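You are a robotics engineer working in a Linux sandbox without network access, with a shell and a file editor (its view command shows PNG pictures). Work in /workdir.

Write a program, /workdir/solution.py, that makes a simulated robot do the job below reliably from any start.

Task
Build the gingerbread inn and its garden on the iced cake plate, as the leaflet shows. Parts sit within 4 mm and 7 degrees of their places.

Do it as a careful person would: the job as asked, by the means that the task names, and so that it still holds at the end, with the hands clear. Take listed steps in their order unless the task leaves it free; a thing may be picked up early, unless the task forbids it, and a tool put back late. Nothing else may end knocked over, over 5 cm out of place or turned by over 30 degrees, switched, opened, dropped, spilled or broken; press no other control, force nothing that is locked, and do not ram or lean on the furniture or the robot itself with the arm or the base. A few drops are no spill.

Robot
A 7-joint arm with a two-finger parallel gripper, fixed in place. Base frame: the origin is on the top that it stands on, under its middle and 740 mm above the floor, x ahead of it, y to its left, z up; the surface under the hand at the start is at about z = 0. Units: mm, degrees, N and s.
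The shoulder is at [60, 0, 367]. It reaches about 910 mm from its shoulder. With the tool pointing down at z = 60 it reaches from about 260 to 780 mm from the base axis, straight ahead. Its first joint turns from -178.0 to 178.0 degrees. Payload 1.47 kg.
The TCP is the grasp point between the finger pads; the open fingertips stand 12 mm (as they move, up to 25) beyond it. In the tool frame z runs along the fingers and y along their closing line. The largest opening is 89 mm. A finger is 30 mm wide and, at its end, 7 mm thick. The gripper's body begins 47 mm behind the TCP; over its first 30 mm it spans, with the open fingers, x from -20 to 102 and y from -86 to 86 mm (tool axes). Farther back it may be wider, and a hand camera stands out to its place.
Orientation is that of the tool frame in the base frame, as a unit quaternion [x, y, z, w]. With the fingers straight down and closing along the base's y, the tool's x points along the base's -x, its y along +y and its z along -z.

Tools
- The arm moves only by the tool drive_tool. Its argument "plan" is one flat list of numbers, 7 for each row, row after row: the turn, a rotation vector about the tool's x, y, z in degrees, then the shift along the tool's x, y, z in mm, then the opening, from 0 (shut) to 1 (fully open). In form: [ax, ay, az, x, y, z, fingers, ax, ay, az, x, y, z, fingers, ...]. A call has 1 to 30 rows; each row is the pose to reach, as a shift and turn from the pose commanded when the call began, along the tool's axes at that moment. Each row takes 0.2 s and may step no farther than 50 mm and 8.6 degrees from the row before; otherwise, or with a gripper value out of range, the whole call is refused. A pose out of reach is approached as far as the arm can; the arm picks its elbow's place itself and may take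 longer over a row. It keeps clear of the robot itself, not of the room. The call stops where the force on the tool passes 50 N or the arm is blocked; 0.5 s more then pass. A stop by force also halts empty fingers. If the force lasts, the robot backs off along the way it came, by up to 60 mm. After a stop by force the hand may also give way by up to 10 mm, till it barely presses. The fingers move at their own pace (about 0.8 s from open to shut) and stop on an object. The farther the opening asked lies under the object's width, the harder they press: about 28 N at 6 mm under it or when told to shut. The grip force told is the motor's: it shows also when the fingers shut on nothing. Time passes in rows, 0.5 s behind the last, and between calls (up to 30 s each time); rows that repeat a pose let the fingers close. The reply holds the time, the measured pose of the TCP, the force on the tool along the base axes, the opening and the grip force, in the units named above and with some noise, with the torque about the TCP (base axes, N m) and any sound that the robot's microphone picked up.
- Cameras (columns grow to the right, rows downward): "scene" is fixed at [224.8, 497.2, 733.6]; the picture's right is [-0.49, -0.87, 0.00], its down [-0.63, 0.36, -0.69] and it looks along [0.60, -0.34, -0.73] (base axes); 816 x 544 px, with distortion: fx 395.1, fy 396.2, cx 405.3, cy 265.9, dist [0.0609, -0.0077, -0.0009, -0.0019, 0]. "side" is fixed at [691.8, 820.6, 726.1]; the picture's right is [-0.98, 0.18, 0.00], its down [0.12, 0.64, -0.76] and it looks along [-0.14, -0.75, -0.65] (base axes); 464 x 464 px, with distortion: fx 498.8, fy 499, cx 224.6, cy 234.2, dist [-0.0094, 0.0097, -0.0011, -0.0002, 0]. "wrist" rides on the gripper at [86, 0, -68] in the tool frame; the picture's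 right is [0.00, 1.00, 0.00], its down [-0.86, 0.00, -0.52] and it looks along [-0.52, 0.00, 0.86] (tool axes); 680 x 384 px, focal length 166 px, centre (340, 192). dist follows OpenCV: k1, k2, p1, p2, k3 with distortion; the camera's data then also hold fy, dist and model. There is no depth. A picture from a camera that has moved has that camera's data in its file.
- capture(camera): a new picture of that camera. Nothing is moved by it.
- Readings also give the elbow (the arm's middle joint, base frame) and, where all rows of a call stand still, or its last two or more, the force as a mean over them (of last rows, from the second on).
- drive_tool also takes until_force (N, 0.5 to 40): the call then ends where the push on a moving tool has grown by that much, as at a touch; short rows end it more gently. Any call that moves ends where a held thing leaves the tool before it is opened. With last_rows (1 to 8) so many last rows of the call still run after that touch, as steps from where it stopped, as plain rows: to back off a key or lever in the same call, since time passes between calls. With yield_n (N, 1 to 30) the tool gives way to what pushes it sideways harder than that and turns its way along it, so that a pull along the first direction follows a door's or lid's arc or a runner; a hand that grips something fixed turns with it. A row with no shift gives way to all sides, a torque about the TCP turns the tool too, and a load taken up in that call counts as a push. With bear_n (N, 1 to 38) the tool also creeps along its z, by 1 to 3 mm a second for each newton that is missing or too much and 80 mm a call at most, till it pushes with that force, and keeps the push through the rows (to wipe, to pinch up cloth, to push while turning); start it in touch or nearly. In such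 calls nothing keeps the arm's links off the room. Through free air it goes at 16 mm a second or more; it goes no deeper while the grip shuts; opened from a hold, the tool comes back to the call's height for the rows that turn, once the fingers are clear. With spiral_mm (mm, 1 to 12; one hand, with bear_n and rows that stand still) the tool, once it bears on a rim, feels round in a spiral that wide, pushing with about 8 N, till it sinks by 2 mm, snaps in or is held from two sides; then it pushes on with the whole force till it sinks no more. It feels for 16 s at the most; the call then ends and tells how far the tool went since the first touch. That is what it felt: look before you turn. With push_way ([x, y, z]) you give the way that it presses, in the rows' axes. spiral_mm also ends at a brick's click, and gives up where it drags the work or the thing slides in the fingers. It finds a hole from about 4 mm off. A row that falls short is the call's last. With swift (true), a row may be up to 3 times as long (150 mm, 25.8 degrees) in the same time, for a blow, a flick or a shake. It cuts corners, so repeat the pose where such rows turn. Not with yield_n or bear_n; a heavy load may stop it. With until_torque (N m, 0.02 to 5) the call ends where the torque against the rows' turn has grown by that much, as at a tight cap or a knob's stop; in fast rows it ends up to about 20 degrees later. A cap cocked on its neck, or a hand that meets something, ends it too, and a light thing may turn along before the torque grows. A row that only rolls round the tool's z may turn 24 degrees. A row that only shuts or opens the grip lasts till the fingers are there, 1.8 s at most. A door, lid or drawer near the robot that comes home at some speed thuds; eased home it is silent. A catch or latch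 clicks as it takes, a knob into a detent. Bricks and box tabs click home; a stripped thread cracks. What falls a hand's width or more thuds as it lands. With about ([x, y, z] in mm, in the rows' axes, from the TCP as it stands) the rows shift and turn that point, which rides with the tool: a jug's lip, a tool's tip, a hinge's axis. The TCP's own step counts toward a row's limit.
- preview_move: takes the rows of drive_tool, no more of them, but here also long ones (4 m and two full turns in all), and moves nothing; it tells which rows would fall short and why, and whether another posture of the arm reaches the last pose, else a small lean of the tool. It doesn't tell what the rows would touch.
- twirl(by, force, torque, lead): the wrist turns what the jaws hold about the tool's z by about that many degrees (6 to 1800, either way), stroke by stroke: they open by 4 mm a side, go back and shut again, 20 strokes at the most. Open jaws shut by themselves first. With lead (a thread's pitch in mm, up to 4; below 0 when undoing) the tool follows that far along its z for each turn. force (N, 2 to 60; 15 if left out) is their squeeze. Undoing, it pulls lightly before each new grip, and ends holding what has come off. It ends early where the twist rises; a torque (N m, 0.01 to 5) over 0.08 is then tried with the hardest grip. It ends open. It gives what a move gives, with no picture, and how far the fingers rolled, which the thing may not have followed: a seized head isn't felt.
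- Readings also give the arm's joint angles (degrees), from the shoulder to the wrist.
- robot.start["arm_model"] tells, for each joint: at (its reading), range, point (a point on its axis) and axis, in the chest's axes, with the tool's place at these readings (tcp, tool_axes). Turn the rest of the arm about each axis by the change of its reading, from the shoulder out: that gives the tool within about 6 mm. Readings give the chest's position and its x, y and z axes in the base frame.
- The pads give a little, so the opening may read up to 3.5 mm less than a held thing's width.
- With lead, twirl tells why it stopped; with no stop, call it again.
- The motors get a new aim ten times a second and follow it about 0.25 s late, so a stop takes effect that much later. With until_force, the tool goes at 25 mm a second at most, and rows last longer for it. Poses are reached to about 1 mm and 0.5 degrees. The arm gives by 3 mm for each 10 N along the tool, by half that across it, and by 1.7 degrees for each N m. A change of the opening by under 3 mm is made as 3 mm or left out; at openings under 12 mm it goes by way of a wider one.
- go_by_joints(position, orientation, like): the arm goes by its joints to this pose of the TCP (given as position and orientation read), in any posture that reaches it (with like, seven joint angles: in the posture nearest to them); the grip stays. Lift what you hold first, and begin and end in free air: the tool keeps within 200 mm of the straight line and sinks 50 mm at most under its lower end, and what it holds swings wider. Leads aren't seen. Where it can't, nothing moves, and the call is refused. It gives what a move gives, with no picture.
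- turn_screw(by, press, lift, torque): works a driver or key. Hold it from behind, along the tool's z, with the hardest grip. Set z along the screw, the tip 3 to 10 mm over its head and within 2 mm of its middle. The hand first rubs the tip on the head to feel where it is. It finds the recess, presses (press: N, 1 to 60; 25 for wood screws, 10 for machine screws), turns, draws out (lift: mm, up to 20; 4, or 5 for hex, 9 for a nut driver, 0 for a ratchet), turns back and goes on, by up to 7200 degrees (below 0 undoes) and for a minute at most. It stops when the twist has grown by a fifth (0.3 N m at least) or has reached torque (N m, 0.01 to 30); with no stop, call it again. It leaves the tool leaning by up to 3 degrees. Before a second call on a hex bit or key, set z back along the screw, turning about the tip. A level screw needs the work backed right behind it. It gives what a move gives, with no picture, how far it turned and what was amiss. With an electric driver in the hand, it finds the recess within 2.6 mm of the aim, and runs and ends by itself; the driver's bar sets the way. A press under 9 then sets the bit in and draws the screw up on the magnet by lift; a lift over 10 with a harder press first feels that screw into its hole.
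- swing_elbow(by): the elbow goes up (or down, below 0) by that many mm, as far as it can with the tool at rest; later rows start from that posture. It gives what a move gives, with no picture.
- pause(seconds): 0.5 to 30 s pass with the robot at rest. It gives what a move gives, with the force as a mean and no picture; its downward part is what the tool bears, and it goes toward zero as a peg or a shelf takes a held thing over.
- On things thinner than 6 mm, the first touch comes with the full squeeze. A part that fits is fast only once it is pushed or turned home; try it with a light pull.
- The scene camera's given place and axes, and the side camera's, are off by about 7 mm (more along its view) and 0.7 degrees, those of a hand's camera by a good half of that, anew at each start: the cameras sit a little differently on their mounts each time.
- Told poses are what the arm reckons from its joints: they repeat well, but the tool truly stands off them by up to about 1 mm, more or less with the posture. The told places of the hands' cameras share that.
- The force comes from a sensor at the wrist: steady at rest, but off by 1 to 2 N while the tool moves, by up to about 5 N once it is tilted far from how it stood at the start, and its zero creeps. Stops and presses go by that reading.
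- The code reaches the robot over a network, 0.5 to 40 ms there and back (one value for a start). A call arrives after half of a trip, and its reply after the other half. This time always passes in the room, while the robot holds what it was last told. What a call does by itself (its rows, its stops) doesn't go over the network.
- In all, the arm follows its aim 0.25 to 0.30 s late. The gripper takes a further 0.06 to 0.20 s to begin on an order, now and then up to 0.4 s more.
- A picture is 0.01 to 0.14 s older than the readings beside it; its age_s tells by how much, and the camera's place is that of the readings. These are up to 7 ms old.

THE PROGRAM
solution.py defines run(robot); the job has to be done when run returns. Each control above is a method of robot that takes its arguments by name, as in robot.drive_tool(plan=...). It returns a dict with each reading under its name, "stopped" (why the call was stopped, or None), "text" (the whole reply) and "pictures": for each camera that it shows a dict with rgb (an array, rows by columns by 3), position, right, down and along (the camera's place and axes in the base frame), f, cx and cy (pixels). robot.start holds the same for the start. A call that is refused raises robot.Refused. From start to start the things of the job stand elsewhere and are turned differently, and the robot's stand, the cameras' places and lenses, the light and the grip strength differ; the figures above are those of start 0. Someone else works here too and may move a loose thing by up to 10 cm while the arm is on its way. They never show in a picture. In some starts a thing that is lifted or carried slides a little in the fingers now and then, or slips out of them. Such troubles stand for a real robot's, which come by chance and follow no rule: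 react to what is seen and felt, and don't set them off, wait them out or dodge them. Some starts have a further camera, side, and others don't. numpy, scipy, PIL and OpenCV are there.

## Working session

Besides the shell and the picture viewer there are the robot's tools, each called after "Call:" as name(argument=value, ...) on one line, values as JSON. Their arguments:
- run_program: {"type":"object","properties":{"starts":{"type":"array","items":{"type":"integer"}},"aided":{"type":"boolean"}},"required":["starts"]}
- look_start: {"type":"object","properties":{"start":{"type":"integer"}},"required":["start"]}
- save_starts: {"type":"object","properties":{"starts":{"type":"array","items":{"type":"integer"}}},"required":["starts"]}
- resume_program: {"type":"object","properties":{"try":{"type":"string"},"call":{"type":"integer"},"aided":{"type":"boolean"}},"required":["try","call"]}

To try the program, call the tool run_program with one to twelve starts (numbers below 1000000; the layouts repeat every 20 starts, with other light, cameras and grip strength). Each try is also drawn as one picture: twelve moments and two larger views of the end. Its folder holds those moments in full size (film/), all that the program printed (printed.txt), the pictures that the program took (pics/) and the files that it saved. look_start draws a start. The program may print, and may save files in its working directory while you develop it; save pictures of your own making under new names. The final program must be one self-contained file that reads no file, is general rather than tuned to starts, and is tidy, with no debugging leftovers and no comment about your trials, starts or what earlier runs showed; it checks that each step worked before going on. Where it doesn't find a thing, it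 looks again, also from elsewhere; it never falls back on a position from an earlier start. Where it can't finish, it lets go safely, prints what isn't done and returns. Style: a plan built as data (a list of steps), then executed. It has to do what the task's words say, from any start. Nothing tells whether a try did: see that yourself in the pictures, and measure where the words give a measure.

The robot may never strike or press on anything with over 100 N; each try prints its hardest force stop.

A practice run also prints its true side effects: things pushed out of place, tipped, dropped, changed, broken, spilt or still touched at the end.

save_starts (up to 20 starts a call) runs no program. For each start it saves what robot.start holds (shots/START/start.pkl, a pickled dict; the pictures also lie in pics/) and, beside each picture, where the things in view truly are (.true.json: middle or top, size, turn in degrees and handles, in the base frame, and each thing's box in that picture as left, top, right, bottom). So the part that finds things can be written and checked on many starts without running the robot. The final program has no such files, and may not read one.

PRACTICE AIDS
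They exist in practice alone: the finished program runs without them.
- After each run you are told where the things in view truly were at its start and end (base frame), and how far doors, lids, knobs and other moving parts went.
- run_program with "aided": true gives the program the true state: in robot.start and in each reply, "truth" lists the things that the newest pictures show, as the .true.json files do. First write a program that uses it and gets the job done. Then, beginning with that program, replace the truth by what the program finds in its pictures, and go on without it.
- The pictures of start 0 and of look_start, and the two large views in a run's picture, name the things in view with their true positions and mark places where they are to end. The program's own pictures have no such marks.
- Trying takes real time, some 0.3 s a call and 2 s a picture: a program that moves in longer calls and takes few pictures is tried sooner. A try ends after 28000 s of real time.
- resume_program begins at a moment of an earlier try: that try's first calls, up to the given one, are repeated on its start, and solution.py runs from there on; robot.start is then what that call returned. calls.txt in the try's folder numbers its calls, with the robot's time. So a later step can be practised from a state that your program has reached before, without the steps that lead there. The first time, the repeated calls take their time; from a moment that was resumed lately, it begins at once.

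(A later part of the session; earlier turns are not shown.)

```bash
cd /workdir && cat src/f_job.py dbg.py mk.sh
```

```text
# ---------------------------------------------------------------- the job

# How far a frame may be off in a fit: turns about x, y, z in degrees, then shifts along them in mm.
ROUGH = (1e-3, 1e-3, 3.0, 25.0, 25.0, 1e-3)
FLAT = (0.02, 0.02, 3.0, 25.0, 25.0, 0.3)
LEVEL = (0.12, 0.12, 0.6, 2.0, 2.0, 0.7)
ARM_ERROR = (0.06, 0.06, 0.06, 0.5, 0.5, 0.5)
MOUNT_ERROR = (0.5, 0.5, 0.5, 4.0, 4.0, 6.0)
STANDING = (0.1, 0.01, 2.0, 3.0, 2.0, 0.01)
LEANING = (0.5, 0.5, 0.5, 0.7, 0.7, 0.7)
ANYHOW = (6.0, 6.0, 6.0, 4.0, 4.0, 4.0)
PLACED = (2.0, 2.0, 2.0, 2.0, 2.0, 2.0)

# The views of the plate at the start: height, roll and lean of the hand.
RING = ((150, -120, 0), (150, -60, 20), (130, 0, 0), (150, 60, 20), (150, 120, 0))

# How high over its place a part first meets its seat, and how much lower it may hang if it has slid.
ENTRY = {"wall": 9, "gable": 62, "roof": 14, "ridge": 6, "split fir": 9, "pointed fir": 77, "gumdrop": 6,
         "sign": 9, "fence": 9, "stick": 14}
SLIDE = 22.0

# Where a part that stops on its seat's rim is tried next: a sunflower of offsets in mm.
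HUNT = [shift(*(0.45 + 0.3 * np.sqrt(n)) * turn("z", 137.5 * n)[:3, 0]) for n in range(1, 41)]
ATTEMPTS = 8

Step = collections.namedtuple("Step", "number kind stuff place")


class Trouble(Exception):
    """A move or a check that went wrong."""


class Builder:
    """Keeps a model of the board, the plate and the parts, corrects it from pictures, and does the steps."""

    def __init__(self, robot):
        self.arm = Arm(robot)
        self.board, self.plate = Frame(np.eye(4)), Frame(np.eye(4))
        self.fixtures = board_solids(self.board) + plate_solids(self.plate)
        self.parts = kit_parts(self.board)
        self.held, self.way_out = None, None
        self.astray = {}
        self.rng = np.random.default_rng(0)

    def expect(self, worked, otherwise):
        if not worked:
            raise Trouble(otherwise)

    def bodies(self):
        return self.fixtures + [p for p in self.parts if p not in self.astray]

    def obstacles(self, but=None):
        solids = [b for b in self.fixtures + self.parts if b is not but]
        return np.vstack([clouds(solids), surroundings(self.board.pose)])

    def stands(self, part):
        return tilt(part.pose) < 2 and abs(part.pose[2, 3] - part.home[2, 3]) < 1

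    # -- moving

    def padded_hand(self, margin):
        boxes = hand_boxes(max(self.arm.opening, self.arm.width))
        if self.held:
            points = self.held.shape.points
            corners = apply(self.held.local, np.vstack([points, points - SLIDE * UP]))
            boxes = np.vstack([boxes, np.r_[np.c_[corners.min(0), corners.max(0)].ravel(), 0]])
        boxes[:, 6] += margin
        return boxes

    def fly(self, goal):
        """Takes the hand and what it holds to the goal, over whatever stands between."""
        boxes, points, start = self.padded_hand(12), thinned(self.obstacles(self.held), 7.0), self.arm.tool
        mm, degrees = apart(start, goal)
        count = 2 + int(max(mm / 20, degrees / 7, abs(roll_of(start) - roll_of(goal)) / 7))
        for height in min(start[2, 3], goal[2, 3]) + np.arange(0, 400, 20):
            ends = [raised(T, max(0, height - T[2, 3])) for T in (start, goal)]
            way = [within(between(*ends, share), 6) for share in np.linspace(0, 1, count)]
            if all(room_left(T, boxes, nearby(points, T), 1.0) >= 0 for T in way):
                return self.expect(self.arm.follow([way[:1], way[1:], [goal]]), "the move was cut short")
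        raise Trouble("there is no free way")

    def travel(self, goal):
        """Flies to the goal, after tidying the arm's posture where it has drifted."""
        arm = self.arm
        self.come_out()
        if 30 < abs(arm.joints[2]) < 90:
            arm.lift_elbow()
        if abs(arm.joints[2]) > 90 or abs(arm.joints[0]) > 150:
            high = posed(apply(turn("z", heading(arm.tool[:, 3])), (500, 0, 430)), -UP, 0)
            self.fly(high)
            arm.unwind(high)
        self.fly(goal)

    def come_out(self):
        """Takes the hand gently back out from between the parts."""
        goal, self.way_out = self.way_out, None
        if goal is not None:
            self.expect(self.arm.move(within(goal, 1), pace=9), "the hand didn't come up freely")

    # -- looking

    def find_work(self):
        """A first idea of where the board lies: from the pictures at hand, or else from a sweep high over the table."""
        arm = self.arm
        views = [View(p, arm.mount if name == "wrist" else None) for name, p in arm.robot.start["pictures"].items()]
        for bearing in (None, 0, 60, 0, -60):
            if bearing is not None:
                arm.move(within(raised(arm.aim, 430 - arm.aim[2, 3]), 20))
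                arm.unwind(posed(apply(turn("z", bearing), (450, 0, 430)), -UP, 0))
                views = [arm.look(), arm.look("scene")]
            score, pose = find_board(views)
            if score > 0.3:
                yield pose

    def survey(self, pose):
        """Finds board and plate near a pose, and how the hand camera truly sits, from a ring of views."""
        arm = self.arm
        self.board.local = self.plate.local = pose
        arm.opening = OPEN

        def view_from(height, roll, lean):
            T = self.plate.pose @ shift(0, -30, height) @ turn("x", lean)
            return self.view_from(posed(T[:3, 3], -T[:3, 2], roll))

        views = [view_from(260, 0, 0)]
        adjust(views, self.bodies(), {self.board: ROUGH, self.plate: ROUGH}, (16, 10, 5))
        views += [view_from(*where) for where in RING]
        loose = {self.plate: FLAT, arm.mount: MOUNT_ERROR, **{view.carrier: ARM_ERROR for view in views}}
        found, expected = adjust(views, self.bodies(), loose, (16, 8, 4, 2, 2))[self.plate]
        adjust(views, self.bodies(), {self.board: ROUGH}, (12, 6, 3, 2))
        return found > max(300, 0.7 * expected)

    def view_from(self, goal):
        """A picture from the goal, or from as little above it as leaves room."""
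        boxes, points = self.padded_hand(14), thinned(self.obstacles(), 7.0)
        while room_left(within(goal, 15), boxes, nearby(points, goal), 1.0) < 0:
            goal = raised(goal, 10)
        self.travel(within(goal, 15))
        return self.arm.look()

    def look_round(self, spot, height):
        self.come_out()
        self.arm.opening = OPEN
        rolls = np.array([100, 0, -100]) * (1 if roll_of(self.arm.tool) > 0 else -1) + self.rng.uniform(-15, 15)
        return [self.view_from(posed(np.r_[spot[:2], height], -UP, roll)) for roll in rolls]

    def recognise(self, part, views):
        """Puts the part where the views show it. False if they don't."""
        bodies = self.bodies() + [part]
        for _ in range(2):
            pose = locate(views, part, bodies, self.board.pose, self.rng)
            if pose is None:
                break
            part.put(pose, self.board)
            found, expected = adjust(views, bodies, {part: STANDING if self.stands(part) else ANYHOW}, (6, 4, 3, 2, 2))[part]
            if found > max(20, 0.62 * expected):
                part.put(right_way_up(part), self.board)
                return True
        part.local = part.home
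        return False

    def search(self, part):
        """Looks for a part where it was last known, then over the whole board, and has a close look at it."""
        spots = apply(self.board.pose, [(x, y, 0) for x in (-270, 0, 270) for y in (-130, 50)])
        last = self.astray[part]
        for spot in [last] + sorted(spots, key=lambda s: norm(s - last)):
            if self.recognise(part, self.look_round(spot, 185)):
                corners = apply(part.pose, part.shape.points)
                if self.recognise(part, self.look_round(apply(part.pose, part.middle), corners[:, 2].max() + 45)):
                    del self.astray[part]
                    return True
        return False

    def doubt(self, part):
        """Notes that a part isn't where the model has it."""
        self.astray[part] = apply(part.pose, part.middle)
        part.put(part.pose if part.parent is self.plate else self.board.pose @ part.home, self.board)

    def fit_plate(self):
        found, expected = adjust([self.arm.look()], self.bodies(), {self.plate: LEVEL}, (5, 2, 2))[self.plate]
        self.expect(found > 0.5 * expected, "the plate isn't where it was")

    def sits(self, part, place, views):
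        """Whether the views show the part at its place; the model then has it there."""
        was = part.local, part.parent
        part.local, part.parent = place, self.plate
        share = presence(views, self.bodies()).get(part, 1.0)
        found, expected = adjust(views, self.bodies(), {self.plate: LEVEL, part: PLACED}, (5, 3, 2))[part]
        mm, degrees = apart(part.local @ shift(*part.middle), place @ shift(*part.middle))
        part.local = place
        log("SITS", part.name, len(views), f"share {share:.2f} hits {found}/{expected} off {mm:.1f} {degrees:.1f}")
        if share > 0.3 and found >= 0.35 * expected - 3 and mm < 5 and degrees < 6:
            return True
        part.local, part.parent = was
        return False

    # -- handling a part

    def choose(self, step, later):
        """The part for this step and its grip; of two like parts, the one that leaves the other a good grip."""
        def best(part, place, second):
            return choose_grip(part.kind, part.pose, self.plate.pose @ place, self.obstacles(part), second)

        like = [p for p in self.parts if (p.kind, p.stuff) == (step.kind, step.stuff)]
        free = [p for p in like if p.parent is self.board]
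        later = [s for s in later if (s.kind, s.stuff) == (step.kind, step.stuff)]
        options = []
        for part in free:
            grip = None if part in self.astray else best(part, step.place, len(free) < len(like))
            rest = [best(p, s.place, True) for p, s in zip([p for p in free if p is not part], later)]
            if grip:
                options.append((grip.cost + sum(g.cost if g else 100 for g in rest), part, grip))
        self.expect(options, "no grip reaches both the part and its place")
        return min(options, key=lambda option: option[0])[1:]

    def holds(self, part):
        return abs(self.arm.width - part.width + 1) < 2.8 and self.arm.squeeze > 0.6

    def pick(self, part, grip):
        arm, spin, wide = self.arm, inv(part.pose) @ grip.source, openings(part.kind)[0]
        goal = grip.source @ grip.tool
        way = (drawn_out(goal, 1) - goal)[:3, 3]
        tips = apply(goal, [(x, 0, fingertip(wide)) for x in (-15, 15)])
        depth = min(60, (apply(part.pose, part.shape.points) @ way).max() - (tips @ way).min())
        self.come_out()
        arm.opening = 50.0 if self.stands(part) else wide
        self.travel(within(drawn_out(goal, depth + 25), 3))

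        views = [arm.look()]
        found, expected = adjust(views, self.bodies(), {part: STANDING if self.stands(part) else LEANING}, (6, 3, 2))[part]
        shares = presence(views, self.bodies())
        log("SHARES", f"{found}/{expected}", " ".join(f"{p.name[:3]}{'*' * (p is part)}{'+' * (p.parent is self.plate)}:{s:.2f}" for p, s in shares.items()))
        gone = [p for p, share in shares.items() if share < 0.25 and p.parent is self.board and p is not part]
        if found < 0.45 * expected or shares.get(part, 1) < 0.3:
            gone.append(part)
        for p in gone:
            self.doubt(p)
        self.expect(not gone, "a part isn't where it was")
        self.expect(apart(part.pose @ spin, grip.source)[0] < 5, "the part isn't quite where it was")

        goal = part.pose @ spin @ grip.tool
        arm.opening, self.way_out = wide, drawn_out(goal, max(depth + 6, 35))
        self.expect(arm.move(drawn_out(goal, depth + 6)) and arm.feel(goal, 5, pace=4), "the fingers met something")
        if part.stuff == "fir":
            arm.pinch(part.width)
        else:
            arm.fingers(part.width - (3.0 if part.kind == "gumdrop" else 4.5))
        if not self.holds(part):
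            arm.fingers(wide)
            raise Trouble("the fingers didn't close on the part")
        if self.stands(part) and (part.kind == "gumdrop" or apart(part.local, part.home)[0] < 3):
            part.home = part.local
        centred = from_six(to_six(inv(arm.tool) @ goal) * (0, 1, 0, 1, 0, 1))
        part.local, part.parent, part.slid, self.held = centred @ inv(grip.tool), arm.hand, 0.0, part
        self.come_out()
        self.expect(self.holds(part), "the part has left the fingers")

    def seat(self, goal, slack, offsets):
        """Lowers the held part by feel till it is within slack of the goal, trying the offsets where it stops on
        a rim. Gives how far it stayed short."""
        arm, soft = self.arm, self.held.kind == "gumdrop"
        force, pace = (2.0, 1.0) if soft else (4.0, 2.0)
        least = np.inf
        for n, offset in enumerate([np.eye(4)] + offsets):
            if n:
                over = arm.tool[2, 3] - goal[2, 3] + 2.5
                arm.drive([raised(arm.aim, 2.5)] + [raised(offset @ goal, over)] * 3)
            arm.feel(offset @ goal, force, pace)
            if arm.tool[2, 3] - goal[2, 3] > slack and n == 0 and not soft and self.holds(self.held):
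                arm.settle()
            self.expect(self.holds(self.held), "the part has left the fingers")
            least = min(least, arm.tool[2, 3] - goal[2, 3])
            log("SEAT", self.held.name, n, f"{arm.tool[2, 3] - goal[2, 3]:.1f}", (arm.tool - goal)[:3, 3] @ self.plate.pose[:3, :2])
            if least < slack:
                break
        return least

    def let_go(self, local, parent, way_out):
        part, self.held = self.held, None
        part.local, part.parent, self.way_out = local, parent, way_out
        self.arm.fingers(openings(part.kind)[1])
        self.come_out()

    def put(self, step, grip):
        arm, part, entry = self.arm, self.held, ENTRY[step.kind]
        place = inv(self.plate.pose) @ grip.place
        second = any(p.kind == part.kind and p.parent is self.plate for p in self.parts)

        def goal():
            return let_go_at(part.kind, self.plate.pose @ place, inv(part.local), second) @ inv(part.local)

        def check(worked):
            part.slid = arm.tool[2, 3] - goal()[2, 3]
            self.expect(self.holds(part), "the part has left the fingers")
            self.expect(worked, "the part didn't go home")

        self.travel(within(raised(goal(), entry + SLIDE + 4), 3))
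        self.fit_plate()
        self.way_out = raised(goal(), entry + SLIDE + 4)
        check(arm.feel(raised(goal(), entry + 4), 4, pace=5))
        self.fit_plate()
        if part.kind == "roof":
            check(arm.move(backed(raised(goal(), entry + 3), 3), until_force=4) and arm.feel(raised(backed(goal(), 3), 3), 4))
            arm.feel(backed(goal(), 3), 4)
            arm.feel(goal(), 4, pace=1)
            check(apart(arm.tool, goal())[0] < 4)
        else:
            check(arm.move(raised(goal(), entry + 3), rest=1))
            if entry > 40:
                arm.feel(raised(goal(), entry / 2 + 5), 4, pace=4)
            slack, tries = {"gumdrop": (1.3, 14), "ridge": (4.0, 0), "stick": (2.5, 8)}.get(part.kind, (2.5, 4))
            check(self.seat(goal(), slack, HUNT[:tries]) < slack)
        self.let_go(place, self.plate, backed(arm.aim, 45) if part.kind == "roof" else raised(arm.aim, 55))

    def set_back(self):
        """Stands the held part in its holder, where it can be gripped afresh."""
        arm, part = self.arm, self.held
        self.come_out()
        points = nearby(self.obstacles(part), self.board.pose @ part.home, 400)
        boxes = hand_boxes(openings(part.kind)[1])

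        def goal(spin):
            return let_go_at(part.kind, self.board.pose @ part.home @ spin, inv(part.local), False) @ inv(part.local)

        spin = min(spins(part.kind), key=lambda s: strain(goal(s)[None]) - 100 * room_left(goal(s), boxes, points, 0.0))
        above = raised(goal(spin), 20 + SLIDE)
        self.travel(within(above, 1))
        self.way_out = above
        slack = 5 + np.clip(1.6 * part.slid, 0, SLIDE + 10)
        self.expect(self.seat(goal(spin), slack, [T @ T for T in HUNT[:24]]) < slack, "the part didn't go back into its holder")
        self.let_go(part.home, self.board, raised(arm.aim, 55))

    def stand_up(self, part):
        grip = choose_grip(part.kind, part.pose, self.board.pose @ part.home, self.obstacles(part))
        self.expect(grip, f"the {part.name} lies where the fingers can't take it")
        self.pick(part, grip)
        self.set_back()

    # -- one step

    def regroup(self):
        """After a mishap: empties the hand, and finds whatever has gone astray."""
        if self.held and not self.holds(self.held):
            self.doubt(self.held)
            self.held, self.way_out = None, raised(self.arm.aim, 50)
        if self.held:
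            self.set_back()
        for part in list(self.astray):
            self.expect(self.search(part), f"the {part.name} is nowhere to be seen")

    def attempt(self, step, later):
        self.regroup()
        for part in self.parts:
            if (part.kind, part.stuff) == (step.kind, step.stuff) and part.parent is self.board and not self.stands(part):
                middle = apply(self.plate.pose @ step.place, part.middle)
                if norm(apply(part.pose, part.middle) - middle) < 5 and self.sits(part, step.place, self.look_round(middle, 0)):
                    return
                self.busy = part
                self.stand_up(part)
        self.busy, grip = self.choose(step, later)
        self.pick(self.busy, grip)
        self.put(step, grip)
        part = self.busy
        self.expect(self.sits(part, part.local, [self.arm.look()])
                    or self.sits(part, part.local, self.look_round(part.pose[:3, 3], 0)), "the part doesn't sit at its place")

    def do(self, step, later):
        """Does a step, starting it anew after each mishap. Gives what stood in its way, or None."""
        for _ in range(ATTEMPTS):
            self.busy = None
            try:
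                return self.attempt(step, later)
            except (Trouble, self.arm.robot.Refused) as trouble:
                hindrance = str(trouble)
                print(f"Step {step.number}, {step.kind}: {hindrance}.")
                if self.busy and not self.held and not self.astray:
                    self.doubt(self.busy)
        return hindrance


def run(robot):
    plan = [Step(number, kind, stuff, place) for number, kind, stuff, places in LEAFLET for place in places]
    builder = Builder(robot)
    if not any(map(builder.survey, builder.find_work())):
        print("Nothing is done: the board with the plate wasn't found.")
        return
    for n, step in enumerate(plan):
        if builder.do(step, plan[n + 1:]):
            print("Not done:", [s.kind for s in plan[n:]])
            break
    views = builder.look_round(apply(builder.plate.pose, (0, -70, 0)), 200)
    log("FINAL", " ".join(f"{p.name[:3]}:{s:.2f}" for p, s in presence(views, builder.bodies()).items()))
    for p in builder.parts:
        if p.parent is builder.plate:
            builder.sits(p, p.local, views)
    builder.view_from(posed(apply(builder.plate.pose, (0, -60, 300)), -UP, 0))


# ==== development hooks (not part of the final program)
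import pickle, time, traceback
np.set_printoptions(precision=1, suppress=True, linewidth=200)
_LOG = open("log.txt", "w", buffering=1)
_S = dict(b=None, pics=0, t=0, call=0, truth=None, n=0)
def log(*a): print(f"[{_S['call']:3d} {_S['t']:6.1f}]", *a, file=_LOG)
def _frames(b): return dict(board=b.board, plate=b.plate, mount=b.arm.mount, hand=b.arm.hand, **{f"{p.name}#{i}": p for i, p in enumerate(b.parts)})
def _name(f):
    return next((k for k, v in _frames(_S['b']).items() if v is f), None)
def _state(b): return {k: (f.local.copy(), _name(f.parent) if f.parent is not None else None) for k, f in _frames(b).items()}
_vinit = View.__init__
def _vi(self, picture, mount=None, opening=OPEN):
    _vinit(self, picture, mount, opening); self.call, self.opening = _S['call'], opening
    self.cam = 'wrist' if mount else ('scene' if self.size[0] > 600 else 'side')
View.__init__ = _vi
_adj = adjust
_ADJ = []
def adjust(views, bodies, loose, reaches, *a, **k):
    b = _S['b']; before = _state(b); st = {f: f.local for f in loose}; t = time.process_time()
    vs = [(v.call, v.cam, v.opening, v.carrier.local.copy()) for v in views]
    r = _adj(views, bodies, loose, reaches, *a, **k)
    _ADJ.append(dict(views=vs, before=before, after=_state(b), loose={_name(f): s for f, s in loose.items() if _name(f)}, reaches=reaches, carriers=[v.carrier.local.copy() for v in views]))
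    pickle.dump(_ADJ, open("adj.pkl", "wb"))
    log(f"  fit{len(_ADJ)-1}", " | ".join(f"{_name(f) or 'view'} {to_six(inv(st[f]) @ f.local)} {r[f] if r[f][1] else ''}" for f in loose), f"{time.process_time()-t:.1f}s")
    return r
class _Robot:
    def __init__(self, robot): self._r = robot; self.start = robot.start; self.Refused = robot.Refused
    def __getattr__(self, name):
        f = getattr(self._r, name)
        def call(**k):
            r = f(**k); _S['call'] += 1; _S['t'] = r.get('t', _S['t'])
            if 'truth' in r: _S['truth'] = r['truth']
            if name == 'capture' and r.get('truth'): _S['pending'] = r['truth']
            if name != 'capture':
                b = _S['b']; P = inv(b.plate.pose)
                log(f"    {name[:5]} n{len(k.get('plan', []))//7} {dict((a, v) for a, v in k.items() if a != 'plan') or ''} at {apply(P, r['position'])} F {P[:3,:3] @ r['contact_force']} w {r['grip_width']} g {r['gripper_force']} J {np.rint(r['joint angles']).astype(int)}", (r['stopped'] or '')[:70],
                    ' // '.join(l for l in r['text'].split('\n') if not l.startswith('stopped') and l.split(':')[0] not in ('t', 'mean force', 'position', 'orientation', 'contact_force', 'moment', 'grip_width', 'gripper_force', 'joint angles', 'elbow', "joints allow a turn about the tool's z of", 'chest position', 'chest axes')))
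            return r
        return call
_KIND = {'gingerbread side wall': 'wall', 'gingerbread gable': 'gable', 'gingerbread roof': 'roof', 'split fir biscuit': 'split fir', 'pointed fir biscuit': 'pointed fir', 'gingerbread fence': 'fence', 'gingerbread sign': 'sign', 'short peppermint stick': 'stick'}
_look = Arm.look
def _lk(self, *a, **k):
    v = _look(self, *a, **k); b = _S['b']; tr = _S.pop('pending', None); out = []
    for t in tr or []:
        ps = [p for p in b.parts if p.kind == _KIND.get(t['name'])]
        if not ps: continue
        mid = lambda p: apply(p.pose, (p.shape.points.min(0) + p.shape.points.max(0)) / 2)
        p = min(ps, key=lambda p: norm(mid(p) - t['centre'])); e = (t['centre'] - mid(p)) @ p.pose[:3, :3]
        if p is b.held or norm(e) > 3: out.append(f"{_name(p)} {e} tilt {t['tilt']}/{np.degrees(np.arccos(min(1, p.pose[2, 2]))):.0f} yaw {(t['yaw'] - heading(p.pose[:, 0]) + 90) % 180 - 90:.0f}")
    if out and _S['call'] > 12: log("      truth-model:", " ; ".join(out[:4]))
    return v
Arm.look = _lk
def _trace(name):
    f = getattr(Builder, name)
    def g(self, *a, **k):
        d = [(_name(x) if isinstance(x, Frame) else f"{x.kind}@{x.place[:2,3]}" if isinstance(x, Step) else f"c{x.cost:.0f} tool{to_six(x.tool @ DOWN)}" if isinstance(x, Grip) else '') for x in a]
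        log(name, *d)
        try: return f(self, *a, **k)
        except Trouble as e:
            log("!! TROUBLE in", name, e); raise
    setattr(Builder, name, g)
for _n in ("survey", "pick", "put", "search", "recognise", "set_back", "doubt", "stand_up", "inspect"):
    if hasattr(Builder, _n): _trace(_n)
_binit = Builder.__init__
def _bi(self, robot): _S['b'] = self; _binit(self, robot)
Builder.__init__ = _bi
_run = run
def run(robot):
    try: _run(_Robot(robot))
    except Exception:
        log(traceback.format_exc()); print(traceback.format_exc()[-600:])
    b = _S['b']; log("END plate", to_six(b.plate.pose)); pickle.dump(_state(b), open("end.pkl", "wb"))
#!/bin/bash
cd /workdir
if [ "$1" = final ]; then cat src/*.py > solution.py; else cat src/*.py dbg.py > solution.py; fi
python3 -m py_compile solution.py && wc -l solution.py
```

```bash
cd /workdir && cat src/c_vis.py src/d_seek.py
```

```text
# ---------------------------------------------------------------- pictures

# Each stuff's colour as log(red / green), log(blue / green) and a scaled log of its brightness.
COLOURS = {
    "board": (-0.25, -0.09, 0.0), "icing": (0.02, -0.06, 0.2), "wood": (0.24, -0.4, 0.11),
    "path": (0.31, -0.45, 0.08), "biscuit": (0.55, -0.55, -0.17), "fir": (-0.44, -0.66, -0.2),
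    "mint": (0.06, -0.1, 0.18), "red": (1.2, -0.17, -0.06), "yellow": (0.28, -1.45, -0.02),
    "purple": (0.58, 0.62, -0.01), "orange": (0.7, -0.95, -0.02), "finger": (0.02, -0.06, -0.45),
    "stripe": (0.55, -0.15, 0.05), "other": (0.1, -0.15, 0.2),
}
TRIMS = {"biscuit": "icing", "fir": "icing", "mint": "stripe"}
STUFFS = list(COLOURS)
PALETTE = np.array([COLOURS[s] for s in STUFFS])


def tints(rgb):
    log = np.log(np.maximum(rgb, 0) + 8.0)
    return np.stack([log[..., 0] - log[..., 1], log[..., 2] - log[..., 1], 0.1 * log.sum(-1) - 1.4], -1)


class View:
    """A picture with its camera. A hand camera sits on a mount, which rides on the tool as it then stood."""

    def __init__(self, picture, mount=None, opening=OPEN):
        self.rgb = np.asarray(picture["rgb"], np.float32)[..., :3]
        self.size = self.rgb.shape[1::-1]
        self.focal = np.array([picture["f"], picture.get("fy", picture["f"])], float)
        self.centre = np.array([picture["cx"], picture["cy"]], float) - 0.5
        self.dist = np.array(picture["dist"], float) if picture.get("dist") is not None else None
        told = shift(*picture["position"])
        told[:3, :3] = Rotation.from_matrix(np.array([picture[k] for k in ("right", "down", "along")]).T).as_matrix()
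        self.carrier = Frame(told @ inv(MOUNT) if mount else told)
        self.mount = mount or Frame(np.eye(4))
        self.hand = hand_solids(self.carrier, opening) if mount else []
        grid = np.dstack(np.meshgrid(np.arange(self.size[0]), np.arange(self.size[1]))).astype(np.float32)
        self.rays = ((grid - self.centre) / self.focal).astype(np.float32)
        if self.dist is not None:
            goal = self.rays.copy()
            for _ in range(6):
                self.rays += goal - self.bend(self.rays)

    @property
    def pose(self):
        """The camera's frame: right, down and along."""
        return self.carrier.pose @ self.mount.pose

    def bend(self, q):
        k1, k2, p1, p2, k3 = self.dist
        x, y = q[..., 0], q[..., 1]
        r2 = np.minimum(x * x + y * y, 2.5)
        gain = 1 + r2 * (k1 + r2 * (k2 + r2 * k3))
        return np.stack([x * gain + 2 * p1 * x * y + p2 * (r2 + 2 * x * x),
                         y * gain + p1 * (r2 + 2 * y * y) + 2 * p2 * x * y], -1)

    def pixels(self, points):
        """Pixels of points given in the camera's frame."""
        q = points[..., :2] / np.maximum(points[..., 2:], 1e-3)
        return (q if self.dist is None else self.bend(q)) * self.focal + self.centre

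    def project(self, points):
        return self.pixels(apply(inv(self.pose), points))

    def inside(self, uv, margin=1):
        return ((uv >= margin) & (uv <= np.array(self.size) - 1 - margin)).all(-1)

    def sample(self, uv, image=None):
        flat = uv.reshape(-1, uv.shape[-2], 2).astype(np.float32)
        image = self.rgb if image is None else image
        out = cv2.remap(image, flat, None, cv2.INTER_LINEAR, borderMode=cv2.BORDER_REPLICATE)
        return out.reshape(uv.shape[:-1] + image.shape[2:])

    def clip(self, polygon):
        """The part of a polygon (camera's frame) that lies in the picture's pyramid."""
        wide, high = 1.05 * np.array(self.size) / 2 / self.focal + 0.05
        for plane in ((1, 0, wide), (-1, 0, wide), (0, 1, high), (0, -1, high)):
            side = polygon @ plane
            if (side > 0).all():
                continue
            kept = []
            for i in range(len(polygon)):
                if side[i - 1] * side[i] < 0:
                    kept.append(polygon[i - 1] + (polygon[i] - polygon[i - 1]) * side[i - 1] / (side[i - 1] - side[i]))
                if side[i] > 0:
                    kept.append(polygon[i])
            if len(kept) < 3:
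                return None
            polygon = np.array(kept)
        return polygon

    def draw(self, bodies):
        """For each pixel the number of the body that shows there (or -1), and 1 / depth."""
        label = np.full(self.size[::-1], -1, np.int16)
        near = np.zeros(self.size[::-1], np.float32)
        back = inv(self.pose)
        for number, body in enumerate(bodies):
            T, shape = back @ body.pose, body.shape
            points = apply(T, shape.points)
            uv = self.pixels(points)
            seen = self.inside(uv, -10) & (points[:, 2] > 1)
            if not seen.any() and (points[:, 2].max() < 1 or np.ptp(shape.points, axis=0).max() < 70):
                continue
            normals = shape.normals @ T[:3, :3].T
            reach = (normals * apply(T, shape.anchors)).sum(1)
            for k in np.flatnonzero(reach < -1e-3):
                face = shape.faces[k]
                corners = uv[face]
                if not seen[face].all() or (self.dist is not None and np.ptp(corners, axis=0).max() > 120):
                    polygon = self.clip(points[face])
                    if polygon is None:
                        continue
                    polygon = np.linspace(polygon, np.roll(polygon, -1, 0), 6, False, axis=1).reshape(-1, 3)
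                    corners = self.pixels(polygon)
                x0, y0 = np.maximum(corners.min(0).astype(int), 0)
                x1, y1 = np.minimum(corners.max(0).astype(int) + 2, self.size)
                if x1 <= x0 or y1 <= y0:
                    continue
                mask = np.zeros((y1 - y0, x1 - x0), np.uint8)
                cv2.fillPoly(mask, [np.rint((corners - (x0, y0)) * 16).astype(np.int32)], 1, cv2.LINE_8, 4)
                n = normals[k] / reach[k]
                depth = np.minimum(self.rays[y0:y1, x0:x1] @ n[:2].astype(np.float32) + n[2],
                                   1 / max(points[face, 2].min(), 1))
                front = (mask > 0) & (depth > near[y0:y1, x0:x1])
                near[y0:y1, x0:x1][front] = depth[front]
                label[y0:y1, x0:x1][front] = number
        return label, near


def lookup(image, uv):
    x = np.clip(np.rint(uv[..., 0]).astype(int), 0, image.shape[1] - 1)
    y = np.clip(np.rint(uv[..., 1]).astype(int), 0, image.shape[0] - 1)
    return image[y, x]


class Edges:
    """Points on a body's visible edges in one view, each with the edge that the picture shows near it."""

    def __init__(self, view, bodies, number, drawn, reach, creases=False, spacing=3.0):
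        self.view, self.body = view, bodies[number]
        self.expected = 0
        if self.lay_out(bodies, number, drawn, creases, spacing):
            self.search(reach)
        else:
            self.points, self.seen, self.out, self.plain = np.zeros((0, 3)), np.zeros((0, 2)), np.zeros((0, 2)), np.zeros(0, bool)

    def lay_out(self, bodies, number, drawn, creases, spacing):
        view, shape = self.view, self.body.shape
        label, near = drawn
        T = inv(view.pose) @ self.body.pose
        eye = inv(T)[:3, 3]
        facing = (shape.normals * (eye - shape.anchors)).sum(1) > 0
        left, right = facing[shape.edges[:, 2]], facing[shape.edges[:, 3]]
        chosen = (left != right) | (left & right & shape.creased & creases)
        edges, rim, left = shape.edges[chosen], (left != right)[chosen], left[chosen]
        ends = np.where(left[:, None], edges[:, :2], edges[:, 1::-1])
        a, b = shape.points[ends[:, 0]], shape.points[ends[:, 1]]
        pa, pb = apply(T, a), apply(T, b)
        length = np.minimum(norm(view.pixels(pa) - view.pixels(pb), axis=1), 500)
        counts = (length / spacing + 0.7).astype(int)
        which = np.repeat(np.arange(len(edges)), counts)
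        if not len(which):
            return False
        share = (np.arange(len(which)) - (np.cumsum(counts) - counts)[which] + 0.5) / counts[which]
        seen = pa[which] + (pb - pa)[which] * share[:, None]
        uv = view.pixels(seen)
        along = view.pixels(seen + 1e-3 * (pb - pa)[which]) - uv
        along /= np.maximum(norm(along, axis=1), 1e-9)[:, None]
        out = np.c_[-along[:, 1], along[:, 0]]
        keep = view.inside(uv, 5) & (seen[:, 2] > 15)
        keep &= (lookup(label, uv - 1.5 * out) == number) & (lookup(label, uv - 0.4 * out) == number)
        beyond = lookup(label, uv + 2 * out)
        farthest = np.minimum(lookup(near, uv + 1.5 * out), lookup(near, uv))
        keep &= farthest * (0.975 * seen[:, 2] - 1) < 1
        stuffs = np.array([STUFFS.index(b.stuff) for b in bodies] + [-1])
        keep &= (stuffs[beyond] == stuffs[lookup(label, uv + 3.2 * out)]) & (beyond >= 0)
        keep &= stuffs[beyond] != STUFFS.index("other")
        self.step = PALETTE[stuffs[beyond]] - PALETTE[stuffs[number]]
        self.plain = norm(self.step, axis=1) < 0.2
        keep &= np.where(self.plain, creases, rim[which])
        self.points = (a[which] + (b - a)[which] * share[:, None])[keep]
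        self.uv, self.out, self.step, self.plain = uv[keep], out[keep], self.step[keep], self.plain[keep]
        self.expected = int((~self.plain).sum())
        return keep.any()

    def search(self, reach):
        """Finds the colour step by its hue, then places it to a fraction of a pixel by its steepest rise."""
        view, rows = self.view, np.arange(len(self.points))
        along = self.out[:, ::-1] * (1, -1)

        def profiles(middle, offsets):
            line = middle[:, None] + offsets[:, None] * self.out[:, None]
            return sum(view.sample(line + k * along[:, None]) for k in (-1, 0, 1)) / 3

        offsets = np.arange(-reach - 1.5, reach + 1.6, 0.5)
        tint = tints(profiles(self.uv, offsets))
        change = tint[:, 6:] - tint[:, :-6]
        size = np.maximum(norm(self.step, axis=1), 0.2)[:, None]
        rise = (change * self.step[:, None]).sum(-1) / size
        astray = np.sqrt(np.maximum((change ** 2).sum(-1) - rise ** 2, 0))
        score = (np.minimum(rise, 1.3 * size) - 0.4 * astray) / size
        best = np.argmax(score * (1 - 0.3 * (offsets[3:-3] / reach) ** 2), 1)
        found = self.plain | (score[rows, best] > 0.3)
        middle = self.uv + np.where(self.plain, 0, offsets[3:-3][best])[:, None] * self.out

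        offsets = np.arange(-2.5, 2.51, 0.25)
        line = profiles(middle, offsets)
        contrast = line[:, -4:].mean(1) - line[:, :4].mean(1)
        size = np.maximum(norm(contrast, axis=1), 1e-6)
        level = (line * contrast[:, None]).sum(-1) / size[:, None]
        slope = level[:, 4:] - level[:, :-4]
        peak = 2 + np.argmax(slope[:, 2:-2], 1)
        top = slope[rows, peak]
        weight = np.maximum(slope - 0.4 * top[:, None], 0) * (abs(np.arange(slope.shape[1]) - peak[:, None]) <= 4)
        place = (weight * offsets[2:-2]).sum(1) / np.maximum(weight.sum(1), 1e-6)
        found &= top > np.where(self.plain, 9, 5)
        self.seen = (middle + place[:, None] * self.out)[found]
        for name in ("points", "out", "plain"):
            setattr(self, name, getattr(self, name)[found])


class Marks:
    """The edge points of several bodies in one view, taken together in the frame that they ride on."""

    def __init__(self, view, frame, edges):
        self.view, self.frame = view, frame
        self.points = np.vstack([apply(inv(frame.pose) @ e.body.pose, e.points) for e in edges])
        self.seen, self.out, self.plain = (np.concatenate([getattr(e, k) for e in edges]) for k in ("seen", "out", "plain"))
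        self.expected = sum(e.expected for e in edges)

    def misfit(self):
        """Pixels from each edge point to the edge seen."""
        uv = self.view.pixels(apply(inv(self.view.pose) @ self.frame.pose, self.points))
        return ((uv - self.seen) * self.out).sum(1)

    def hits(self):
        return int((abs(self.misfit()[~self.plain]) < 1.2).sum())


def solve(misfit, spread, start, tolerance, rounds=3):
    """Robust least squares. misfit(x) is in pixels; spread is how far each x is expected to lie from 0."""
    x = np.array(start, float)
    for _ in range(rounds):
        r = misfit(x)
        J = np.array([(misfit(x + 1e-3 * e) - r) / 1e-3 for e in np.eye(len(x))]).T
        dx = np.zeros(len(x))
        for _ in range(8):
            w = 1 / (1 + ((r + J @ dx) / tolerance) ** 2) ** 2 / (1.5 * tolerance) ** 2
            H = J.T @ (J * w[:, None]) + np.diag(spread ** -2)
            dx = -np.linalg.solve(H, J.T @ (w * r) + x / spread ** 2)
        x += dx
        if abs(dx).max() < 0.05:
            break
    return x


def adjust(views, bodies, loose, reaches):
    """Moves the loose frames, each within its six spreads, till the bodies on them cover their edges in the
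    views. reaches are the search widths of the rounds, in pixels. Gives each frame's edge points found
    and expected."""
    frames, spread = list(loose), np.concatenate(list(loose.values())).astype(float)
    starts = [f.local for f in frames]

    def settle(x):
        for n, frame in enumerate(frames):
            frame.local = starts[n] @ from_six(x[6 * n:6 * n + 6])

    def misfit(x):
        settle(x)
        return np.concatenate([m.misfit() for m in marks] + [np.zeros(1)])

    x = np.zeros(len(spread))
    for reach in reaches:
        marks = []
        for view in views:
            shown = bodies + view.hand
            drawn = view.draw(shown)
            found = collections.defaultdict(list)
            for number in np.unique(drawn[0][drawn[0] >= 0]):
                body = shown[number]
                alone = body in loose or (isinstance(body, Part) and body.local is not body.home)
                frame = body if alone else body.parent
                if frame in loose and body.name not in ("table", "hand") and body.stuff != "other":
                    found[frame].append(Edges(view, shown, number, drawn, reach, creases=reach <= 2))
            marks += [Marks(view, frame, edges) for frame, edges in found.items()]
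        x = solve(misfit, spread, x, max(0.7, reach / 3))
        settle(x)
    return {f: (sum(m.hits() for m in marks if m.frame is f), sum(m.expected for m in marks if m.frame is f))
            for f in frames}


def map_of(views, grid, mark):
    """Lays the views over a grid of points; mark turns tints into values. Gives their mean and where it holds."""
    total, count = 0.0, 0.0
    for view in views:
        points = apply(inv(view.pose), grid)
        uv = view.pixels(points)
        seen = view.inside(uv) & (points[..., 2] > 0.3 * norm(points, axis=-1))
        if view.hand:
            seen &= lookup(view.draw(view.hand)[0], uv) < 0
        total = total + mark(tints(view.sample(uv, cv2.GaussianBlur(view.rgb, (0, 0), 1.0)))) * seen
        count = count + seen
    return (total / np.maximum(count, 1)).astype(np.float32), count > 0


def best_match(values, corner, step, pattern, radius, yaws):
    """Slides and turns pattern(x, y) over a map. Gives the best score (1 at most) and the pose in the plane."""
    half = int(radius / step) + 1
    x, y = np.meshgrid(*[np.arange(-half, half + 1) * step] * 2)
    padded = cv2.copyMakeBorder(values, half, half, half, half, cv2.BORDER_CONSTANT)
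    best = (-np.inf, None)
    for yaw in yaws:
        c, s = np.cos(np.radians(yaw)), np.sin(np.radians(yaw))
        template = pattern(c * x + s * y, c * y - s * x).astype(np.float32)
        _, score, _, (i, j) = cv2.minMaxLoc(cv2.matchTemplate(padded, template, cv2.TM_CCORR))
        if score / abs(template).sum() > best[0]:
            best = (score / abs(template).sum(), shift(corner[0] + i * step, corner[1] + j * step) @ turn("z", yaw))
    return best


def find_board(views):
    """The teal board with the white plate in it, anywhere on the table: a score and its pose."""
    step = 6.0
    x, y = np.meshgrid(np.arange(-500, 1100, step), np.arange(-1000, 1000, step))

    def teal(tint):
        return np.where(abs(tint[..., 1]) < 0.4, np.clip(-8 * tint[..., 0] - 0.8, -1, 1), -1)

    def pattern(x, y):
        def on(x1, y0, y1):
            return (abs(x) < x1) & (y > y0) & (y < y1)
        return np.select([on(160, -112, 112), on(390, -210, 119.5), on(430, -250, 160)], [-1, 1, -1], 0)

    values = map_of(views, np.dstack([x, y, np.full(x.shape, BOARD_TOP + 4)]), teal)[0]
    yaw = heading(best_match(values, (x.min(), y.min()), step, pattern, 500, range(0, 360, 6))[1][:, 0])
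    return best_match(values, (x.min(), y.min()), step, pattern, 500, yaw + np.arange(-5, 5.1, 1))


# ---------------------------------------------------------------- finding a part that has gone astray


def likeness(tint, stuff):
    """1 where a tint is the stuff's, falling to 0. Light changes how rich a colour is more than its hue."""
    colour = PALETTE[STUFFS.index(stuff)]
    rich = norm(colour[:2])
    a, b = colour[:2] / rich
    axes = np.array([(a, b, 0), (-b, a, 0), (0, 0, 1)]).T / (0.07 + 0.17 * rich, 0.06 + 0.05 * rich, 0.15)
    return np.exp(-0.5 * (((tint - colour) @ axes) ** 2).sum(-1))


def expected_and_seen(view, bodies):
    """For each pixel the body and the stuff expected there, 1 / depth, and its tint without the colour cast."""
    shown = bodies + view.hand
    label, near = view.draw(shown)
    stuffs = np.array([STUFFS.index(b.stuff) for b in shown] + [STUFFS.index("other")])[label]
    tint = tints(cv2.GaussianBlur(view.rgb, (0, 0), 0.6))
    neutral = np.isin(stuffs, [STUFFS.index("board"), STUFFS.index("icing")])
    if neutral.sum() > 500:
        tint -= np.median(tint[neutral] - PALETTE[stuffs[neutral]], 0)
    return label, stuffs, near, tint


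def presence(views, bodies):
    """For each part that the views should show well: how much of it has its colour (1 is all)."""
    sums = collections.defaultdict(lambda: np.zeros(2))
    for view in views:
        label, _, _, tint = expected_and_seen(view, bodies)
        for number, body in enumerate(bodies):
            if isinstance(body, Part) and norm(body.pose[:3, 3] - view.pose[:3, 3]) < 280:
                stuff, share = ("stripe", 0.2) if body.stuff == "mint" else (body.stuff, 1.0)
                alike = likeness(tint[label == number], stuff) > 0.05
                sums[body] += alike.sum() / share, len(alike)
    return {part: alike / count for part, (alike, count) in sums.items() if count > 100}


@functools.cache
def skin(shape, count):
    """Points spread evenly over a solid, each with its normal as long as the area that it stands for."""
    rng, points, normals = np.random.default_rng(0), [], []
    areas = np.array([np.cross(p, np.roll(p, -1, 0)).sum(0) / 2 for p in (shape.points[f] for f in shape.faces)])
    for face, area in zip(shape.faces, areas):
        corners = shape.points[face]
        u = (corners[1] - corners[0]) / norm(corners[1] - corners[0])
        axes = np.array([u, np.cross(area, u) / norm(area)])
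        flat = np.float32((corners - corners[0]) @ axes.T)
        wanted = max(1, round(count * norm(area) / norm(areas, axis=1).sum()))
        spots = flat.min(0) + np.ptp(flat, axis=0) * ((rng.random(2) + np.outer(range(20 * wanted), (0.7549, 0.5698))) % 1)
        spots = spots[[cv2.pointPolygonTest(flat, tuple(spot), False) >= 0 for spot in spots]][:wanted]
        points.append(corners[0] + spots @ axes)
        normals += [area / wanted] * len(spots)
    return np.float32(np.vstack(points)), np.float32(normals)


class Traces:
    """How much each pixel of a view speaks for a part, rather than for what would show there without it."""

    def __init__(self, view, part, bodies):
        self.view, self.shape = view, part.shape
        _, stuffs, self.near, tint = expected_and_seen(view, [b for b in bodies if b is not part])

        def looks_like(stuff):
            if stuff == "other":
                return 0.4
            return np.maximum(likeness(tint, stuff), 0.25 * likeness(tint, TRIMS.get(stuff, stuff)))

        behind = np.max([looks_like(STUFFS[n]) * cv2.dilate(np.uint8(stuffs == n), np.ones((3, 3)))
                         for n in np.unique(stuffs)], 0)
        odds = (looks_like(part.stuff) + 0.03) / (behind + 0.03)
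        self.image = cv2.GaussianBlur(np.float32(np.log(odds) / 3), (0, 0), 0.8)

    def at(self, seen):
        """The image's values at points in the camera's frame; 0 where they are hidden."""
        uv = self.view.pixels(seen)
        shows = self.view.inside(uv) & (lookup(self.near, uv) * (seen[..., 2] - 2) < 1) & (seen[..., 2] > 30)
        return shows * lookup(self.image, uv)

    def total(self, poses, count):
        """For a stack of poses, the sum of the image over what would show of the part."""
        points, normals = skin(self.shape, count)
        T = np.float32(inv(self.view.pose) @ poses)
        turns, shifts = T[:, :3, :3], T[:, :3, 3]
        seen = (turns.reshape(-1, 3) @ points.T).reshape(len(T), 3, -1).transpose(0, 2, 1) + shifts[:, None]
        facing = -np.einsum("ni,nij->nj", shifts, turns) @ normals.T - (points * normals).sum(1)
        return (np.maximum(facing, 0) / np.maximum(norm(seen, axis=-1), 30) ** 3 * self.at(seen)).sum(1)


def jiggled(poses, middle, turns, shifts):
    """Poses turned about the part's middle and shifted, along the base's axes."""
    moved = poses.copy()
    moved[:, :3, :3] = Rotation.from_rotvec(turns, degrees=True).as_matrix() @ poses[:, :3, :3]
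    moved[:, :3, 3] += (poses - moved)[:, :3, :3] @ middle + shifts
    return moved


def ground_under(points, board):
    """The height of the table, the board or the plate under each point."""
    x, y = np.moveaxis(apply(inv(board), points)[..., :2], -1, 0)
    return np.select([(abs(x) < 157) & (abs(y) < 109), (abs(x) < 387) & (y > -207) & (y < 117)], [ICING_TOP, BOARD_TOP], 0)


def right_way_up(part):
    """The part's pose; where it looks the same turned over, the most upright of those poses."""
    turns = {"ridge": range(0, 360, 2), "stick": (0, 180), "roof": (0, 180)}.get(part.kind, (0,))
    return min((part.pose @ shift(*part.middle) @ turn("x", a) @ shift(*-part.middle) for a in turns), key=tilt)


def locate(views, part, bodies, board, rng):
    """The pose, standing or lying anyhow, at which the part best accounts for the views; None if they don't show it."""
    traces = [Traces(view, part, bodies) for view in views]
    grid = apply(board, np.mgrid[-440:440:5, -260:170:5, 4:170:5].reshape(3, -1).T)
    odds = np.maximum(sum(t.at(apply(inv(t.view.pose), grid)) for t in traces) - 1.1, 0) ** 2
    if not odds.any():
        return None
    size = np.ptp(part.shape.points, axis=0).max()

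    def scores(poses, count):
        corners = part.shape.points @ poses[:, :3, :3].transpose(0, 2, 1) + poses[:, None, :3, 3]
        sunk = np.maximum((ground_under(corners, board) - corners[..., 2]).max(1) - 0.5, 0)
        score = sum(t.total(poses, count) for t in traces)
        return score - 0.03 * sunk * abs(score)

    def climb(poses, freedom):
        for rounds, kept, tries, step, count in ((8, 120, 14, 0.14, 150), (14, 30, 24, 0.07, 300),
                                                 (20, 8, 40, 0.04, 600), (12, 2, 60, 0.015, 1500)):
            poses = poses[np.argsort(-scores(poses, count))[:kept]]
            for _ in range(rounds):
                moves = rng.normal(size=(kept * tries, 6)) * rng.random((kept * tries, 1)) * freedom * step
                moves[::tries] = 0
                poses = jiggled(np.repeat(poses, tries, 0), part.middle, moves[:, :3] * 170, moves[:, 3:] * (size / 2 + 15))
                poses = poses[np.arange(kept) * tries + scores(poses, count).reshape(kept, tries).argmax(1)]
        return max(zip(scores(poses, count), poses), key=lambda pair: pair[0])

    spots = grid[rng.choice(len(grid), 6000, p=odds / odds.sum())]
    upright = np.tile(np.eye(4), (len(spots), 1, 1))
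    anyhow = jiggled(upright, part.middle, Rotation.random(len(spots), rng).as_rotvec(degrees=True), spots - part.middle)
    upright = jiggled(upright, part.middle, rng.random((len(spots), 1)) * 180 * UP, spots * (1, 1, 0) + part.home[2, 3] * UP)
    free, standing = climb(np.vstack([anyhow, upright[:2000]]), 1), climb(upright[:1000], (0, 0, 1, 1, 1, 0))
    return standing[1] if standing[0] > 0.95 * free[0] else free[1]
```

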